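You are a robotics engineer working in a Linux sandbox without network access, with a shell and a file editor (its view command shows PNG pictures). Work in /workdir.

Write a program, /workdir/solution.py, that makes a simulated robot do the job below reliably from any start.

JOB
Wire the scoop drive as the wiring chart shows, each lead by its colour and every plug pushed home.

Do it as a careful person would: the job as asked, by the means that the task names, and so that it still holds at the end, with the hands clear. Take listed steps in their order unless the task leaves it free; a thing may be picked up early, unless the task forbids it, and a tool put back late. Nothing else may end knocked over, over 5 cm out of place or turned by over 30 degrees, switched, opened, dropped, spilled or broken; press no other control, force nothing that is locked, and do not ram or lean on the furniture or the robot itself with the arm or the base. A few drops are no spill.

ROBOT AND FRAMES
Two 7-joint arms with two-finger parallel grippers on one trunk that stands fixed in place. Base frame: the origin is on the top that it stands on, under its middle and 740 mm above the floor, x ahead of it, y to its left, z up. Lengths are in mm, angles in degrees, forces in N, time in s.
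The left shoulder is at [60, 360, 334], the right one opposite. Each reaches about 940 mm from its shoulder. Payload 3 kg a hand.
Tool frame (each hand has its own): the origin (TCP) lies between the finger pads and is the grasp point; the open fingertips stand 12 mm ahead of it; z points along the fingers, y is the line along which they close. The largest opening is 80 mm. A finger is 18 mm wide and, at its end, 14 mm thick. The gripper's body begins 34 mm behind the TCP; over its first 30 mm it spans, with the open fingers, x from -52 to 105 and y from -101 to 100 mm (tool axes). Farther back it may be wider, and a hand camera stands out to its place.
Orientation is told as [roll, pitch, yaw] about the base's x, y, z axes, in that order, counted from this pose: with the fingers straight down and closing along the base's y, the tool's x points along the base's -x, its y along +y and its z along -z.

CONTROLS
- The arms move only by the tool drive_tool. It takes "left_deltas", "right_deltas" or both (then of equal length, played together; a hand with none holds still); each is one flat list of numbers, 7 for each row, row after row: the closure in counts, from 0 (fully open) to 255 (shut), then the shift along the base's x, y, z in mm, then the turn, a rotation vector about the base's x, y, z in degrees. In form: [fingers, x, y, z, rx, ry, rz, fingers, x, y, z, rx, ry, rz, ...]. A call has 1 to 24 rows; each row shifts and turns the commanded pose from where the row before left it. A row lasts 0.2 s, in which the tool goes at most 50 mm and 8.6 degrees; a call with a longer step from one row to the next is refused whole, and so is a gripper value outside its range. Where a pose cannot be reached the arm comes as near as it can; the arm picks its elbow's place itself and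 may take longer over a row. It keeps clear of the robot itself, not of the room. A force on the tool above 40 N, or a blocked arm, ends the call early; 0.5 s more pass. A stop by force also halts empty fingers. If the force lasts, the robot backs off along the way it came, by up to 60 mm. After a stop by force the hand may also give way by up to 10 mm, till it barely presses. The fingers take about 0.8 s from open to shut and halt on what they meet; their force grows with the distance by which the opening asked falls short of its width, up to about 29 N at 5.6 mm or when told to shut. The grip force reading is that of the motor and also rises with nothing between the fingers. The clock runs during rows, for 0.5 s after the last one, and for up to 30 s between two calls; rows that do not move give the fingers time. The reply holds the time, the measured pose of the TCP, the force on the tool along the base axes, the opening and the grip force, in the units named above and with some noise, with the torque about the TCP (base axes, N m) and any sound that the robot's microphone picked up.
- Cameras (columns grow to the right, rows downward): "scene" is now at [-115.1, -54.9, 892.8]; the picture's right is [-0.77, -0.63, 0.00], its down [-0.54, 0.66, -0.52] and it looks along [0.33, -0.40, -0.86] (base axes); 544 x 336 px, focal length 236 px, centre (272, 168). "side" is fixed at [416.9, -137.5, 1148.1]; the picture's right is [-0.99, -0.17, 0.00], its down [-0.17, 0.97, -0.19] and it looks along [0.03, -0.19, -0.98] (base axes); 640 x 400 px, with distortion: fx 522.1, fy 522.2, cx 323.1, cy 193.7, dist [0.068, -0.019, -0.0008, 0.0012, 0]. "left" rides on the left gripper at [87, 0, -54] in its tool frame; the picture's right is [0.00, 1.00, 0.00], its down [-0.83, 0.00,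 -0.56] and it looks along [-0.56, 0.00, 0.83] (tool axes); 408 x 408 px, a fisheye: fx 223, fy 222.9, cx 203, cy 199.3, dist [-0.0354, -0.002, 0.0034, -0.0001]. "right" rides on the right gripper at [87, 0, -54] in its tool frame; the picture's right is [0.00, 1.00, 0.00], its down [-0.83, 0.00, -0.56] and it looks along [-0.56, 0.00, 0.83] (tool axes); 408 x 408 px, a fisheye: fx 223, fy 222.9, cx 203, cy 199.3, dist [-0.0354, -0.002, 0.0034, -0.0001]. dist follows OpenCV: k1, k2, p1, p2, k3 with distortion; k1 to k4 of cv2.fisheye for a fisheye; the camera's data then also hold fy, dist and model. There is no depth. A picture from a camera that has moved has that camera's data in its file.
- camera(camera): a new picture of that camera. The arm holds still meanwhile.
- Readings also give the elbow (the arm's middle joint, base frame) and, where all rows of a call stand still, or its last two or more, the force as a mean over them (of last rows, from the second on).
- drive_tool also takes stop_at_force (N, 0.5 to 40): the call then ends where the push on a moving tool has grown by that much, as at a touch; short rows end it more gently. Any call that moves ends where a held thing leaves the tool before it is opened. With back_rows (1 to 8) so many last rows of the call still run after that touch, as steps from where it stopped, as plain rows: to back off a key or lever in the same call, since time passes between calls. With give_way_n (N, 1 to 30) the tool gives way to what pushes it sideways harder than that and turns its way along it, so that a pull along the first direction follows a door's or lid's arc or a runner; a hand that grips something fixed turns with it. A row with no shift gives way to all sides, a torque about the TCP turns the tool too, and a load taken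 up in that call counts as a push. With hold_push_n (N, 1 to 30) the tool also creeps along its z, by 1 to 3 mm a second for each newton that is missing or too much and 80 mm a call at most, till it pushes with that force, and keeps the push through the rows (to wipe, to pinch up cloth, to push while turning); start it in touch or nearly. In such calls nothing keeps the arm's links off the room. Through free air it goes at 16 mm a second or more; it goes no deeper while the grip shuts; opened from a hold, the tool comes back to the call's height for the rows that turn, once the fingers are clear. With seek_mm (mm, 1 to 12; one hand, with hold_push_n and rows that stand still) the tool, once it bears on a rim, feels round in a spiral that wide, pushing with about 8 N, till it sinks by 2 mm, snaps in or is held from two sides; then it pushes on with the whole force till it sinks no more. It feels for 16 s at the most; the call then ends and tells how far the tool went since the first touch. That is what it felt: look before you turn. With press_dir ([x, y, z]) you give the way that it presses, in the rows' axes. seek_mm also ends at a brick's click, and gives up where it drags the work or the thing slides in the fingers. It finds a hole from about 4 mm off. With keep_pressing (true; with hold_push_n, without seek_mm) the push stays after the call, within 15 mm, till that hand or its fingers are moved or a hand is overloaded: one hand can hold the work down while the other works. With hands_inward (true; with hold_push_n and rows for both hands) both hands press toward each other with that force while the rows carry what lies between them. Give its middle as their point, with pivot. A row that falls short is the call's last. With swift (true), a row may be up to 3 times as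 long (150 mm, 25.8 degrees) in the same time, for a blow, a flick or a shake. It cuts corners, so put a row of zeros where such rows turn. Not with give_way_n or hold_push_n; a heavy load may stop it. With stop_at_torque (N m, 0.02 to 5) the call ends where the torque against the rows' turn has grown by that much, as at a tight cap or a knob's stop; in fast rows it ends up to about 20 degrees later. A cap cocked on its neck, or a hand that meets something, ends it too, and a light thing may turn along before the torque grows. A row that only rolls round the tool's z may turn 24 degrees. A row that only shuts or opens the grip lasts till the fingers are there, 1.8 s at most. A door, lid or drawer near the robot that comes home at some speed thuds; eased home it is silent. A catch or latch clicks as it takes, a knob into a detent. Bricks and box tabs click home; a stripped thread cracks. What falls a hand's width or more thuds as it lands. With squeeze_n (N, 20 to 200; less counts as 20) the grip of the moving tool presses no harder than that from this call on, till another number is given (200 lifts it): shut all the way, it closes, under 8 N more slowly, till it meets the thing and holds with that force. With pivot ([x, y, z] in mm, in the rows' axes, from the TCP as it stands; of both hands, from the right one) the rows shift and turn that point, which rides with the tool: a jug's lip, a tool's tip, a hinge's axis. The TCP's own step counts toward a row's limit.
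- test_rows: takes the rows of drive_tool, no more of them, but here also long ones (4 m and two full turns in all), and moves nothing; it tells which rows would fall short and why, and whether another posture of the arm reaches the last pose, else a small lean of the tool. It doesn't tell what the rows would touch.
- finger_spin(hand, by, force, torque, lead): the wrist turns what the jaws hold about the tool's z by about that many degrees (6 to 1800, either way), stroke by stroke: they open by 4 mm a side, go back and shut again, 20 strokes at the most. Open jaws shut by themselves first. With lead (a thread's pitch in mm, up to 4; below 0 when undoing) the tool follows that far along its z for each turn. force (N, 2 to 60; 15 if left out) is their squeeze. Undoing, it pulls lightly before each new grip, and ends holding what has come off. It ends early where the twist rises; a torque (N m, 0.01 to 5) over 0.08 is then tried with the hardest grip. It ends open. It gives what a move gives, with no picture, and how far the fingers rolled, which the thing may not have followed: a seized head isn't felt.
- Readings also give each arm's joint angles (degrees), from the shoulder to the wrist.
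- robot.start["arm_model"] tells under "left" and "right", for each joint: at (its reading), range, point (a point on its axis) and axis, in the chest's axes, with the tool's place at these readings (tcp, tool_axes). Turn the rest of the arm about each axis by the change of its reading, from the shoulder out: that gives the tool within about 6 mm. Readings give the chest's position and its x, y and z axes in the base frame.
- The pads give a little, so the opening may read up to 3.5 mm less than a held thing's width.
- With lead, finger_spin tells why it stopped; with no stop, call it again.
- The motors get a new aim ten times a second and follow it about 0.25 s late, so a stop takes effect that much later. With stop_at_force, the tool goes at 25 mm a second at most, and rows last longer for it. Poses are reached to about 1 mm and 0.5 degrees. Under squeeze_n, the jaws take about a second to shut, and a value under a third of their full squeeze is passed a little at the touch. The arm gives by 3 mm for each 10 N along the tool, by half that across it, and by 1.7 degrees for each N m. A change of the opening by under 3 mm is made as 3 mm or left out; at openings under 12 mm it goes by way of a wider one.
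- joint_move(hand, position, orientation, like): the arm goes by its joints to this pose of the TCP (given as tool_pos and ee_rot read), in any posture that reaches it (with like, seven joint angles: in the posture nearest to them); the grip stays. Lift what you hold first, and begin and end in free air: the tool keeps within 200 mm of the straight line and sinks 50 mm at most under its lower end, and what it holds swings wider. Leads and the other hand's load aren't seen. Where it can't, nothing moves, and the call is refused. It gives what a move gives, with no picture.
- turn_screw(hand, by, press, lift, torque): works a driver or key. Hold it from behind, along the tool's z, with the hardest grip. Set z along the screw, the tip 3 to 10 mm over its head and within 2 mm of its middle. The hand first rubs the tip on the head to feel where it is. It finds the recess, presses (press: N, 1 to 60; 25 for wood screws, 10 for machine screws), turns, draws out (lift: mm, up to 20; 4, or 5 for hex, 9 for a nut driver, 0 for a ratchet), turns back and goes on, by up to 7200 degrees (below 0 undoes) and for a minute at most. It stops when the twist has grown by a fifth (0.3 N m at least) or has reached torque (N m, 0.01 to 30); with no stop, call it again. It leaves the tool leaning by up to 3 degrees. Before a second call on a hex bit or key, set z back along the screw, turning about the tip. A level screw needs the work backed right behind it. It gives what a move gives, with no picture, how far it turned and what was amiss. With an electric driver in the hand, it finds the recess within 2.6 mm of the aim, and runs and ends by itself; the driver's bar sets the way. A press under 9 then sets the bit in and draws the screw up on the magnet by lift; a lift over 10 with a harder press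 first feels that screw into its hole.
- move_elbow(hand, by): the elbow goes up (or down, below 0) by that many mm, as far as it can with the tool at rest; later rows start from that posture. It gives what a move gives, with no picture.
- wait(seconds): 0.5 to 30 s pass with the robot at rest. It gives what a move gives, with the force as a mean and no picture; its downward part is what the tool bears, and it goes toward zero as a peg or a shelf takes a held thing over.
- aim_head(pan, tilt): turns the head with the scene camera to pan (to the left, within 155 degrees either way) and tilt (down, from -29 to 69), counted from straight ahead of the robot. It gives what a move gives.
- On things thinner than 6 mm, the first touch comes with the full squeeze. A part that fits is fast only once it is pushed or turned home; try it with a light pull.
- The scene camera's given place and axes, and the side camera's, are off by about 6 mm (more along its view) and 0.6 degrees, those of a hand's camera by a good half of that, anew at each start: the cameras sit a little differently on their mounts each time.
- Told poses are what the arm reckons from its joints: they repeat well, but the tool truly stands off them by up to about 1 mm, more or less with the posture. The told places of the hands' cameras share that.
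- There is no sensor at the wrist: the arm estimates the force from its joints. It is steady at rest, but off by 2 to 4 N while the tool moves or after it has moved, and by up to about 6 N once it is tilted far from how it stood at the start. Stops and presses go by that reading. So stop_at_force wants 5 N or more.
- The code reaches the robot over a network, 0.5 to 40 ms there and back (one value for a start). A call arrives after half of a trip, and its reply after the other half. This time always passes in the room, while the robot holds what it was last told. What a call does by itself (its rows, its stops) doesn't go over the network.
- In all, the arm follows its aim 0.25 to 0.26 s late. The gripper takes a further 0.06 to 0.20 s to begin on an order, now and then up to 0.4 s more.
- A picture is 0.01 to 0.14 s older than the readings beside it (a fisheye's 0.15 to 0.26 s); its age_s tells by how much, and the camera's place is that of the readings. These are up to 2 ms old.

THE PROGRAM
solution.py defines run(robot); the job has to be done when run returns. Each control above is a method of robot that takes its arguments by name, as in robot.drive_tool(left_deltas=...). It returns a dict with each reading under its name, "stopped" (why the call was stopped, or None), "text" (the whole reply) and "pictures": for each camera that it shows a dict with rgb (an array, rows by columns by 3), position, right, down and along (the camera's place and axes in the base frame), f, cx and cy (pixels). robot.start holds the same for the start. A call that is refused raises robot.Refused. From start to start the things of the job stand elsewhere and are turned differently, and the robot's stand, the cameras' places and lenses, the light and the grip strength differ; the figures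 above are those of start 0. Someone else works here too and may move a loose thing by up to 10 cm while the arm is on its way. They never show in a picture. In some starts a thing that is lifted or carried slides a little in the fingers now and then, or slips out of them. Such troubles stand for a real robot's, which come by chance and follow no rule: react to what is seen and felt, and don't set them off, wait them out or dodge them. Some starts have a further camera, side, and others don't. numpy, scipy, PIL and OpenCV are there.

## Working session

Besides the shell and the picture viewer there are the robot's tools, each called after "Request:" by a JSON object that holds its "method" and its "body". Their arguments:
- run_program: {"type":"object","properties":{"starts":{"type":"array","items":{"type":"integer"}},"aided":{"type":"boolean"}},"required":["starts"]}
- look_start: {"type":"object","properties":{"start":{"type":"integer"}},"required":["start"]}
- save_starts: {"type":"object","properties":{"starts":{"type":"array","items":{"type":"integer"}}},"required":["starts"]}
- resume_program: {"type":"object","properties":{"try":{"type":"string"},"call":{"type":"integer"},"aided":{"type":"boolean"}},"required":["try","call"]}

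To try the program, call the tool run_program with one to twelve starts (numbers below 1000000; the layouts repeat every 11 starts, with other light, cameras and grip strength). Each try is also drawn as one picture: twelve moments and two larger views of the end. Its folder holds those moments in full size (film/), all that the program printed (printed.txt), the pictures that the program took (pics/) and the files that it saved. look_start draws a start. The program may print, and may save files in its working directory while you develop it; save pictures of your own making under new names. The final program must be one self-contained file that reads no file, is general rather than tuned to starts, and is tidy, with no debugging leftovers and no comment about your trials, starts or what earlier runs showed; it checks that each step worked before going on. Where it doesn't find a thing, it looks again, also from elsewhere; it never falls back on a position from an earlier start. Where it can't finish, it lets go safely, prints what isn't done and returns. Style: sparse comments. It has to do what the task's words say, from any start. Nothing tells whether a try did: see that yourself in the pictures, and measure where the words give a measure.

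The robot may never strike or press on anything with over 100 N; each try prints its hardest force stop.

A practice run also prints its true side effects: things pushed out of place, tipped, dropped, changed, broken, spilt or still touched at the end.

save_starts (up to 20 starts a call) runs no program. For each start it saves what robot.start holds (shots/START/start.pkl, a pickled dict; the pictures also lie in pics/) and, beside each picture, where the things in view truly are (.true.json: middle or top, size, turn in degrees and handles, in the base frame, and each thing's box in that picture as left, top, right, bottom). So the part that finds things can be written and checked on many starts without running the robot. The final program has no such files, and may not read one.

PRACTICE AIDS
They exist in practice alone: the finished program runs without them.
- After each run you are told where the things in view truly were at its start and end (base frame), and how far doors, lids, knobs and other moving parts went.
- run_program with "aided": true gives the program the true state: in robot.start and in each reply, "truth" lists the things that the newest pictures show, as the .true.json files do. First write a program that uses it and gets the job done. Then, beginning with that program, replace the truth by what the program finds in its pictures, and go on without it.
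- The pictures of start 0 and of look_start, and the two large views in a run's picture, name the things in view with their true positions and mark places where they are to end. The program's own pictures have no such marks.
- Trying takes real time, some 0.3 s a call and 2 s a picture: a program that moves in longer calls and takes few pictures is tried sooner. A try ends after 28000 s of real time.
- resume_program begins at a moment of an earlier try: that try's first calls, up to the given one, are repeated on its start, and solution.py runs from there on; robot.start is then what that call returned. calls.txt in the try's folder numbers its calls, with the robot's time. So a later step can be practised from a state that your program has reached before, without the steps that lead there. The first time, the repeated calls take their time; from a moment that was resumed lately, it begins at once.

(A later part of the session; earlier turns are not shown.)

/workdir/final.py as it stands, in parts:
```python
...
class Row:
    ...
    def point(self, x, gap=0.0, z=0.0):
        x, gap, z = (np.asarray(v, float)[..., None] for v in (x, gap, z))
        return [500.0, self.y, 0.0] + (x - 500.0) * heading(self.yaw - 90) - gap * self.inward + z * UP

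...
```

```bash
cd /workdir; sed -n 1245,1640p solution.py
```

```text
    def look_closely(self, plug, hold, back):
        """Find the plug, or its cable that far behind it, again from just above."""
        self.go((plug.pose @ hold).at_height(TRAVEL), opening=PLUG_SIZES[plug.colour][0] + 18.0, rest=2)
        if self.arm is self.left:
            self.left.straighten()
        view = self.arm.look()
        if back:
            seen = fit_cable(view, plug.colour, plug.pose.shifted(-back * heading(plug.yaw)))
            seen.pose = seen.pose.shifted(back * heading(seen.yaw))
        else:
            seen = fit_plug([view], plug.colour, plug.pose, steps=(1.5, 1.5, 0.6, 0.25))
        if seen.score < 0.33:
            raise Setback("the plug is not where it was")
        return seen

    def pick(self, plug, grip):
        self.use(grip.hand)
        self.rise()
        colour, width = plug.colour, PLUG_SIZES[plug.colour][0]
        if grip.back:
            hold, opening, closed = grip.tool(colour, UNDER_CABLES), 20.0, (3.0, 4.0)
        else:
            bare = grip is not LEFT and self.planner.litter(colour, plug.pos) < 1.5
            hold = grip.tool(colour, OVER_TABLE if bare else OVER_CABLES)
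            opening, closed = width + 8.0, (width - 1.0, 1.5)
        plug = self.look_closely(plug, hold, grip.back)
        self.go((plug.pose @ hold).shifted(22.0 * UP), opening=opening)
        self.lower(plug.pose @ hold, 3.0)
        self.close_on(*closed)
        self.in_hand, self.way_back = hold.inverse(), (colour, plug.pos, plug.yaw)

    def level(self, colour):
        """A stiff cable can lift a plug's tail; a press on the table turns it level in a soft grip."""
        self.arm.drive(self.arm.still(8), hold_push_n=21.0, press_dir=(-UP).tolist(), squeeze_n=SOFT_GRIP)
        hold = self.in_hand.inverse()
        self.in_hand = hold.at_height(self.arm.pose.pos[2] - PLUG_SIZES[colour][1] / 2).inverse()
        self.arm.move(self.arm.pose, self.arm.pose, self.arm.pose.shifted(10.0 * UP), squeeze_n=FULL_GRIP)

    def lift(self, plug):
        outward = -self.row.inward * self.planner.is_at_rim(plug)
        steps = (8.0, 0.0), (10.0, 22.0), (30.0, 32.0)
        self.arm.move(*(self.arm.pose.shifted(up * UP + out * outward) for up, out in steps), step=15.0)

    def close_on(self, width, tolerance):
        self.arm.move(rest=5, opening=0.0)
        if abs(self.arm.opening - width) > tolerance:
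            self.in_hand = None
            raise Setback(MISGRIP)
        self.held_width = self.arm.opening

    def holding(self, pose):
        """The tool's pose that brings the held plug to this one."""
        return pose @ self.in_hand.inverse()

    def carry(self, *poses, step=25.0, **options):
        arrived = self.arm.move(*poses, step=step, **options)
        if self.arm.opening < self.held_width - 4.5:
            self.in_hand = None
            raise Setback("the plug slipped out")
        if not arrived:
            raise Setback(self.arm.reply["stopped"] or "the arm fell short")

    def release(self):
        """Open just enough for a plug, but wide for a cable, which clings to the fingers."""
        opening = self.arm.opening
        self.arm.move(rest=3 if opening > 5.0 else 6, opening=min(opening + 9.0, 80.0) if opening > 5.0 else 50.0)
        self.in_hand = None

    def aside(self, pose):
        """The pose moved along the row, towards its middle."""
        return pose.shifted(np.clip(450.0 - pose.pos[0], -130.0, 130.0) * heading(self.row.yaw - 90))

    def lay_down(self, colour, spot, yaw):
        rest = self.holding(lying(colour, spot, yaw))
        path = [self.arm.pose.at_height(max(CARRY, self.arm.pose.pos[2])), rest.at_height(CARRY)]
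        if self.arm is self.left and not self.arm.reaches(*path):
            path.insert(1, self.aside(path[0]))
        self.carry(*path, rest.shifted(16.0 * UP))
        self.arm.move(rest.shifted(1.5 * UP), stop_at_force=10)
        self.release()
        self.rise()

    def relocate(self, move):
        self.pick(move.plug, move.grip)
        self.lift(move.plug)
        self.lay_down(move.plug.colour, move.spot, move.yaw)

    def rake(self, move):
        """Push the plug over the table with the fingertips."""
        self.use("right")
        row, x = self.row, move.plug.pos[0]
        start, end = rake_stroke(row, move.plug, row.gap(move.spot))
        roll = np.interp(x, (330.0, 420.0, 820.0, 900.0), (14.0, 0.0, 0.0, -18.0))
        opening = 10.0 if abs(roll) < 5.0 else 0.0
        tips = box((-9, 9), (-14 - opening / 2, 14 + opening / 2), [12])

        def fingers_at(gap):
            pose = tool(row.point(x, gap), 90, np.interp(gap, (44.0, 88.0), (26.0, 10.0)), roll)
            return pose.at_height(2.0 - pose.place(tips)[:, 2].min())

        self.rise()
        self.go(fingers_at(start).at_height(TRAVEL), fingers_at(start).shifted(25.0 * UP), opening=opening)
        self.lower(fingers_at(start), 6.0)
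        gaps = np.linspace(start, end, 2 + int(abs(end - start) / 9.0))[1:]
        self.go(*map(fingers_at, gaps), stop_at_force=25)
        self.arm.move(fingers_at(end + 6.0 * np.sign(start - end)).shifted(20.0 * UP))
        self.arm.move(rest=2, opening=30.0)

    # ---- plugging in

    def seat(self, socket, short=0.0, roll=0.0, pitch=0.0):
        """The tool's pose with the held plug that far short of home."""
        axes = frame(self.row.yaw, pitch, roll)
        return self.holding(Pose(socket.pos - (BODY_HALF + short) * axes[:, 0], axes))

    def short_of_home(self):
        return self.row.gap((self.arm.pose @ self.in_hand).pos) - BODY_HALF

    def way_along(self, socket, choices):
        """The path along the faces and then down for the first (short, roll, pitch) in reach, and its angles."""
        for short, *angles in choices:
            near = self.seat(socket, short, *angles)
            path = self.aside(near).at_height(TRAVEL), near.at_height(TRAVEL), near.shifted(20.0 * UP), near
            if self.arm.reaches(*path):
                return path, angles
        raise Setback("the socket is out of reach")

    def approach(self, socket):
        """Bring the nose before the socket; gives the plug's roll and pitch there."""
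        nose, angles = PLUG_SIZES[socket.colour][2], (0.0, WRIST_GIVE[socket.grip.hand])
        path = self.seat(socket, 80.0).at_height(CARRY), self.seat(socket, nose + 16.0, *angles)
        if socket.grip is LEFT and not self.arm.reaches(*path):
            path, angles = self.way_along(socket, [(nose + 14, *angles), (nose + 7, *angles), (nose + 6, 12, 1),
                                                   (nose + 5, 20, 0), (nose + 4, 20, 0), (nose + 4, 26, 0)])
        self.carry(*path[:-1])
        self.carry(path[-1], step=12.0, rest=1)
        return angles

    def push(self, force, **options):
        """Push the held plug straight at the socket; tells whether it snapped in."""
        reply = self.arm.drive(self.arm.still(10), hold_push_n=force, press_dir=self.row.inward.tolist(), **options)
        if not options and not reply["stopped"]:
            self.arm.move(self.arm.pose.shifted(-ARM_GIVE * force * self.row.inward))
        return "snap" in sounds(reply)

    def back_out(self, socket, room=4.0):
        way = self.short_of_home() - PLUG_SIZES[socket.colour][2] - room
        clear = self.arm.pose.shifted(way * self.row.inward)
        for _ in range(2):
            if self.arm.move(clear, step=6.0):
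                break
        self.carry(clear, step=6.0)

    def regrip(self, socket, short, roll, sag=0.0):
        """Let go of a plug that stands that far out of the socket, take it again as it sags, and level it."""
        self.arm.move(rest=4, opening=self.arm.opening + 5.0)
        self.in_hand = socket.hold.inverse()
        self.arm.move(self.seat(socket, short, roll, sag))
        self.close_on(PLUG_SIZES[socket.colour][0], 3.0)
        self.arm.move(self.seat(socket, short + 0.5, roll), rest=2)

    def press_home(self, socket, roll, pitch):
        """After the click: fingers that meet the face, or a hand turned aside, leave the plug just short."""
        held = self.arm.pose @ self.in_hand
        if self.short_of_home() < -3.5:
            self.regrip(socket, 1.5, roll)
            self.push(24.0)
        elif abs(wrap(bearing(held.axes[:, 0]) - self.row.yaw)) > 1.2:
            self.arm.move(self.holding(Pose(held.pos, frame(self.row.yaw, pitch, roll))))
            self.push(24.0)

    def feel_in(self, socket, roll, pitch):
        nose = PLUG_SIZES[socket.colour][2]
        for search in (4, 8):
            self.carry(self.seat(socket, nose + 3.0, roll, pitch), step=12.0)
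            if self.push(26.0, seek_mm=search):
                return self.press_home(socket, roll, pitch)
            if self.arm.reply["stopped"] and self.short_of_home() < nose - 3.5:
                self.regrip(socket, max(self.short_of_home() + 1.0, 5.0), roll, SAG)
                if self.push(30.0):
                    return
            self.back_out(socket)
        if socket.grip is LEFT and not socket.twin.filled:
            self.release()  # carried back, the lead would bow out over the table's edge
        raise Setback("the plug did not click home")

    def peck_in(self, socket, aim):
        """Try straight thrusts round the aim: a plug that is held by its neck turns if it is dragged."""
        nose = PLUG_SIZES[socket.colour][2]
        for across, up in PECKS:
            offset = aim - socket.pos + across * heading(self.row.yaw - 90) + up * UP
            self.carry(self.seat(socket, nose + 4.0).shifted(offset), step=8.0, rest=1)
            self.arm.move(self.seat(socket, nose - 6.0).shifted(offset), step=2.0, stop_at_force=7)
            if self.short_of_home() < nose - 1.0 and self.push(24.0):
                return
            self.back_out(socket)
        raise Setback("the plug did not click home")

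    def grip_neck(self):
        """Close on the neck of a plug that stands in a socket, farther back if its body is in the way."""
        wide = self.arm.opening
        for _ in range(2):
            self.arm.move(rest=5, opening=0.0)
            if self.arm.opening < 9.0:
                break
            self.arm.move(rest=4, opening=wide)
            self.go(self.arm.pose.shifted(-3.0 * self.row.inward))
        self.close_on(6.5, 2.5)
        self.in_hand = NECK_GRIP.inverse()

    def change_grip(self, rest):
        """Stand the plug loosely in this socket and take it by its neck; gives where the hole was felt."""
        arm, row, nose = self.arm, self.row, PLUG_SIZES[rest.colour][2]
        if rest.filled:
            raise Setback("the socket is out of reach")
        self.approach(rest)
        self.carry(self.seat(rest, nose + 3.0), step=12.0)
        self.push(8.0, seek_mm=4)
        short, held = self.short_of_home(), (arm.pose @ self.in_hand).pos
        if short > nose - 4.0:
            raise Setback("the plug did not go in")
        arm.move(rest=4, opening=arm.opening + 13.0)
        self.in_hand = None
        resting = Pose(held - max(6.5 - short, 0.0) * row.inward, frame(row.yaw))
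        self.go(arm.pose.shifted(-21.0 * row.inward), resting @ NECK_GRIP, step=10.0)
        self.grip_neck()
        return held + row.gap(held) * row.inward

    def bring_over(self, socket, felt):
        """Move a plug, held by its neck, from the twin socket into this one at the end of the reach."""
        arm, row, rest = self.arm, self.row, socket.twin
        self.back_out(rest, room=26.0)
        aim = socket.pos + felt - rest.pos
        first = sight_socket(arm.look(), row, *rest.pos[::2], bare=0.0)
        self.carry(self.seat(rest, 70.0).at_height(CARRY), self.seat(socket, 70.0).at_height(CARRY),
                   self.seat(socket, PLUG_SIZES[socket.colour][2] + 26.0), rest=2)
        second = sight_socket(arm.look(), row, *socket.pos[::2], bare=0.0)
        if first is not None and second is not None:
            aim += (second - socket.pos) - (first - rest.pos)
        self.peck_in(socket, aim)

    def leave_seated(self, socket):
        socket.filled, socket.doubtful = True, False
        self.release()
        self.arm.move(self.arm.pose.shifted(30.0 * UP - 10.0 * self.row.inward), step=8.0)

    def is_in_reach(self, socket):
        """Whether the held plug can be brought home, if need be after a change of the arm's posture."""
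        path = self.seat(socket, 80.0).at_height(CARRY), self.seat(socket, -3.0)
        if self.arm.reaches(*path):
            return True
        self.carry(self.seat(socket.twin, 90.0).at_height(TRAVEL))
        self.arm.straighten()
        return self.arm.reaches(*path)

    def insert(self, move):
        socket, colour = move.socket, move.socket.colour
        self.pick(move.plug, move.grip)
        self.level(colour)
        self.lift(move.plug)
        self.carry(self.arm.pose.at_height(CARRY), self.holding(lying(colour, move.spot, move.yaw)).at_height(CARRY))
        self.way_back = (colour, *self.planner.resting_place(socket, move.other))
        if socket.grip is LEFT or self.is_in_reach(socket):
            self.feel_in(socket, *self.approach(socket))
        else:
            self.bring_over(socket, self.change_grip(socket.twin))
        self.leave_seated(socket)

    def take_in_socket(self, socket, short, by_neck):
        """Take hold of a plug that stands that far out of its socket; gives its roll and pitch in the hand."""
        hold, width = NECK_GRIP if by_neck else socket.hold, PLUG_SIZES[socket.colour][0]
        self.use(socket.grip.hand)
        self.rise()
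        self.in_hand = hold.inverse()
        try:
            path, angles = self.way_along(socket, [(short, roll, 0) for roll in (0, 12, 20, 26)])
        finally:
            self.in_hand = None
        self.go(*path[:-1], opening=width + 14.0)
        self.lower(path[-1], 3.0)
        self.grip_neck() if by_neck else self.close_on(width, 4.0)
        self.in_hand = hold.inverse()
        self.way_back = (socket.colour, *self.planner.resting_place(socket))
        return angles

    def reseat(self, socket, short):
        """Push home a plug that stands in its socket, drawing it first if need be."""
        if socket.twin.is_far and not socket.twin.filled and not socket.filled:
            self.take_in_socket(socket, short, True)
            socket.doubtful = False
            self.bring_over(socket.twin, socket.pos)
            return self.leave_seated(socket.twin)
        angles = self.take_in_socket(socket, short, socket.is_far)
        if not self.push(28.0) and not (socket.filled and socket.is_far):
            socket.filled = False
            self.back_out(socket)
            self.peck_in(socket, socket.pos) if socket.is_far else self.feel_in(socket, *angles)
        self.leave_seated(socket)

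    # ---- the whole

    def let_go(self):
        """After a setback: lay down what is still held and get clear."""
        try:
            if self.in_hand is not None:
                if self.row.gap(self.arm.pose.pos) < 35.0 and self.arm.pose.pos[2] < CARRY - 5.0:
                    self.arm.move(self.arm.pose.shifted(-15.0 * self.row.inward), step=6.0)
                self.rise()
                self.lay_down(*self.way_back)
        except self.troubles:
            if self.in_hand is not None:
                self.arm.move(self.arm.pose.at_height(25.0), stop_at_force=10)
        if self.arm.pose.pos[2] < TRAVEL - 2.0 or self.in_hand is not None:
            self.release()
        self.rise()

    def worth_trying(self, moves):
        for move in moves:
            tries = sum(move.is_like(failed) for failed in self.setbacks)
            move.value += 10.0 * self.detours[move.plug.colour] * (move.kind == "insert") - 40.0 * tries
            if self.misgripped and move.grip and move.grip.back and span(move.plug.pos - self.misgripped.pos) < 20.0:
                move.value += 120.0  # a plug that lies on its side rolls back as it hangs from its cable
            if tries < MOST_TRIES:
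                yield move

    def choose(self):
        """Shut no plug in; free what is stuck; finish a lead that is begun; make room; else take the next."""
        planner, options = self.planner, []
        for order, colour in enumerate(planner.ends):
            moves = list(self.worth_trying(planner.moves(colour))) or list(self.worth_trying(planner.towings(colour)))
            for place, move in enumerate(sorted(moves, key=lambda move: -move.value)):
                urgent = planner.is_urgent(move) and self.detours[colour] < 4
                if place == 0 or urgent or planner.makes_room(move) or planner.frees(move):
                    rank = (self.detours[colour] // 6 + (move.value < POOR_VALUE), planner.buried(move), not urgent,
                            not move.socket.twin.filled, not planner.makes_room(move), order, place)
                    options.append((rank, move))
        return min(options)[1] if options else None

    def attempt(self, action, *arguments):
        """Gives what went wrong, or None."""
        try:
            action(*arguments)
        except self.troubles as why:
            self.let_go()
            return str(why)
        return None

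    def mend(self):
        """Check the sockets and push home what stands out, till nothing more is found."""
        while doubtful := self.inspect():
            for socket, short in doubtful.items():
                socket.mendings += 1
                self.attempt(self.reseat, socket, short)
                self.arm.heard.clear()

    def wire(self):
        effort, stranded = 0, False
        for _ in range(MOST_MOVES):
            if effort or stranded or self.popped() or all(s.filled for s in self.sockets):
                self.mend()
                if all(s.filled for s in self.sockets):
                    return
            self.survey(effort)
            move = self.choose()
            if move is None:
                effort += 1
                if effort > 2:
                    return
                continue
            effort, colour = 0, move.plug.colour
            trouble = self.attempt(getattr(self, move.kind), move)
            self.detours[colour] = 0 if not trouble and move.kind == "insert" else self.detours[colour] + 1
            stranded = trouble and move.kind == "insert"
            self.misgripped = move.plug if trouble == MISGRIP and not move.grip.back else None
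            if trouble:
                self.setbacks += [move] * (MOST_TRIES if "blocked" in trouble else 1)
        self.mend()

    def work(self):
        self.study()
        self.wire()
        self.use("right")
        self.rise(SURVEY)


def run(robot):
    job = Job(robot)
    trouble = job.attempt(job.work)
    missing = [s.colour for s in job.sockets if s.doubtful or not s.filled]
    if trouble:
        print("Not done:", trouble)
    if missing:
        print("Not done: plugs that are not home:", ", ".join(missing))
```

```bash
cd /workdir; python - <<'E'
from PIL import Image
ims=[Image.open(p).convert('RGB').resize((612,612),Image.LANCZOS) for p in ('runs/058_start301/pics/420_right.png','runs/058_start303/pics/395_right.png')]
W=Image.new('RGB',(1224,612))
for i,m in enumerate(ims): W.paste(m,(612*i,0))
W.save('/tmp/chk.png')
E
head -3 runs/058_start309/calls.txt; awk '{$1="";$2="";$3="";print}' runs/058_start309/calls.txt | sort | uniq -c | sort -rn | head; ls runs/058_start309
```

```text
1 3.4 s drive_tool
2 6.9 s drive_tool
3 7.0 s camera
    449    drive_tool
     91    camera
     23    joint_move
     16    test_rows
      3    move_elbow
calls.txt
film
film.png
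pics
printed.txt
solution.py
```

View /tmp/chk.png

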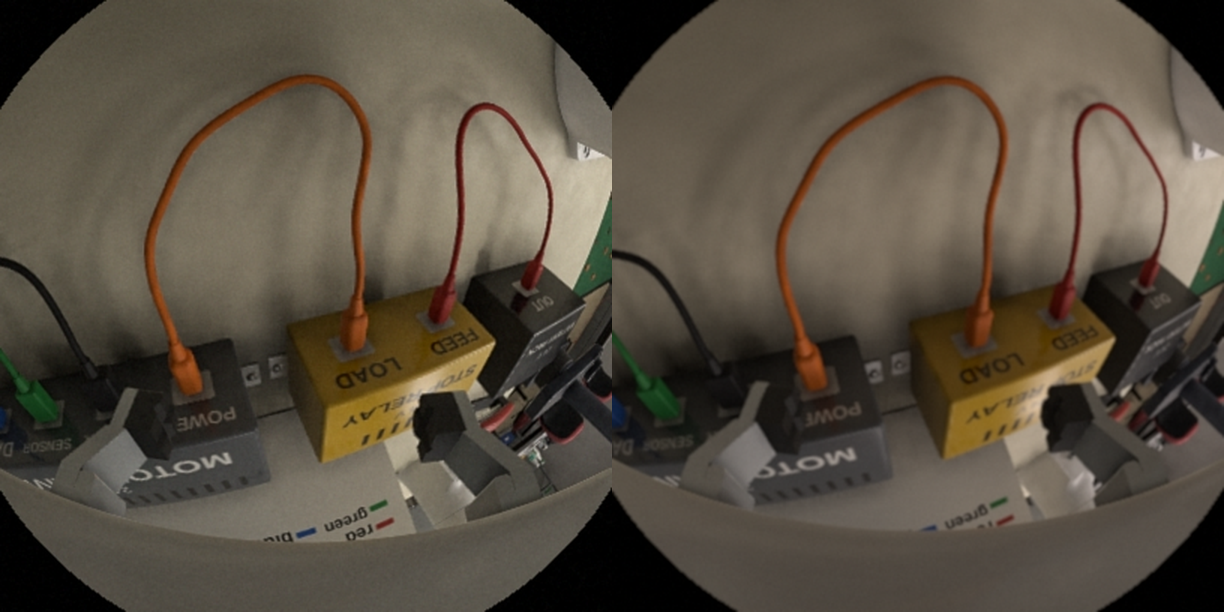

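View /workdir/runs/058_start309/film.png

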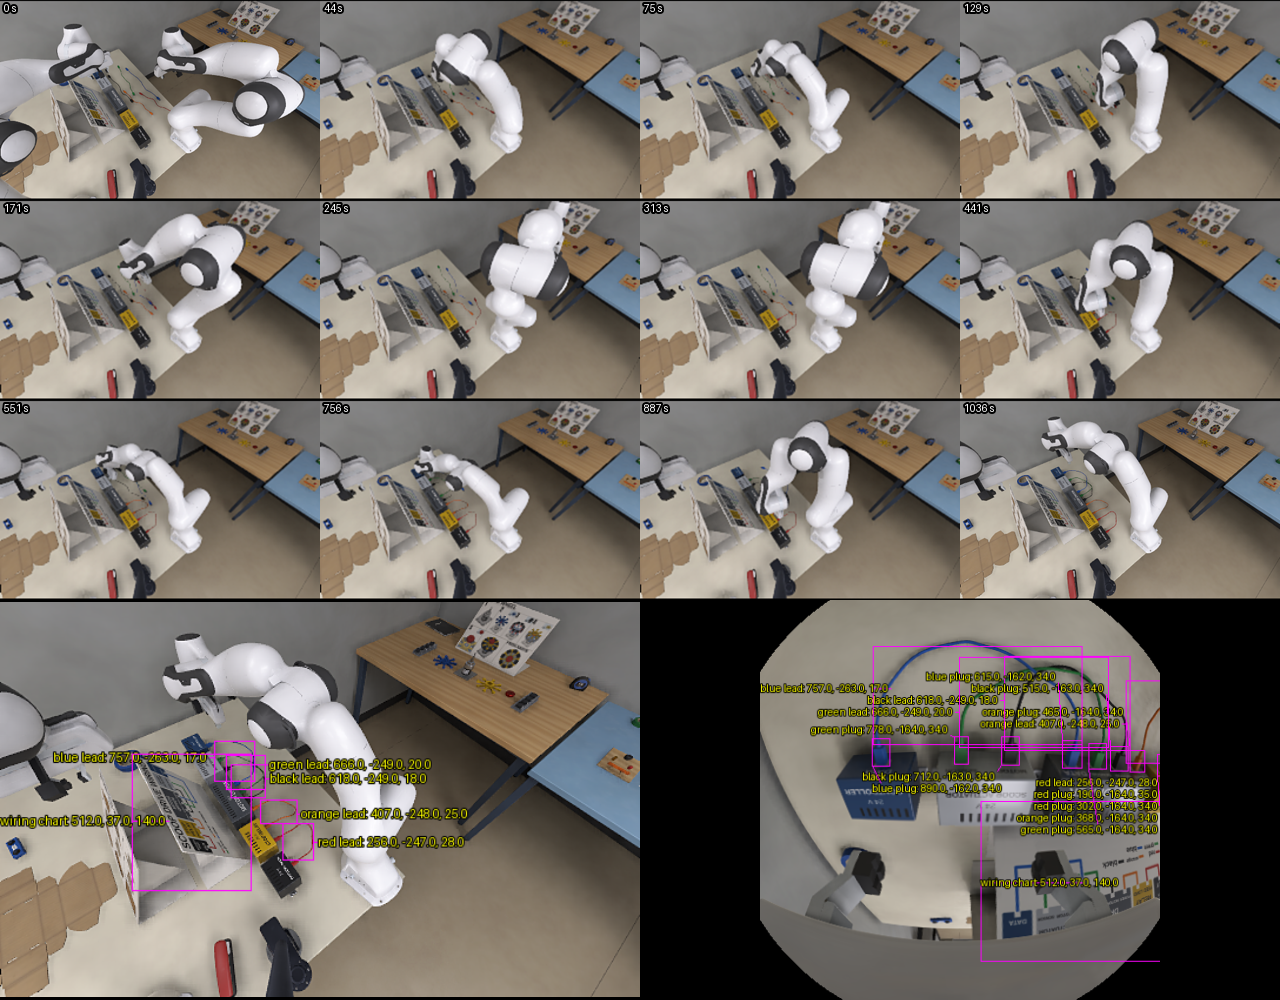

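```bash
cd /workdir; python - <<'E'
from PIL import Image, ImageDraw
import glob
W=Image.new('RGB',(1280,400))
for i,s in enumerate((301,303,302,304)):
    p=sorted(glob.glob(f'runs/058_start{s}/pics/*_right.png'))[-4]
    m=Image.open(p).convert('RGB').crop((324,150,388,230)).resize((320,400),Image.LANCZOS).point(lambda v:min(255,int(v*1.8)))
    ImageDraw.Draw(m).text((5,5),str(s),fill='yellow'); W.paste(m,(320*i,0))
W.save('/tmp/chk2.png')
E
cmp solution.py final.py && cmp solution.py runs/058_start311/solution.py && echo same; head -18 solution.py
```

```text
same
"""Wire the scoop drive: find the sockets, read the chart, plug in both ends of every lead."""
import re
from collections import Counter
from contextlib import suppress
from dataclasses import dataclass
from itertools import combinations, product

import cv2
import numpy as np
from scipy import ndimage
from scipy.optimize import least_squares
from scipy.spatial.transform import Rotation
from scipy.special import expit

UP = np.array([0.0, 0.0, 1.0])
TOOL_DOWN = np.diag([-1.0, 1.0, -1.0])
```

View /tmp/chk2.png

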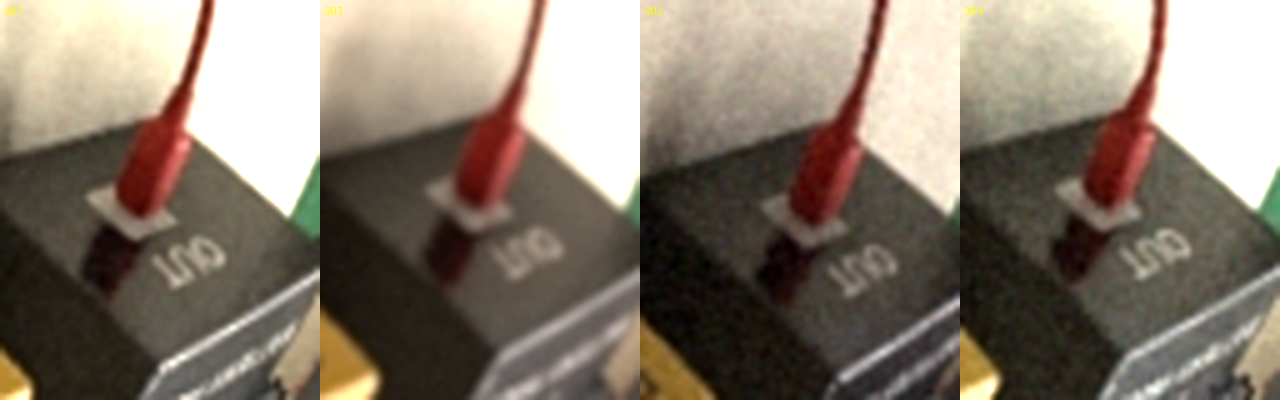

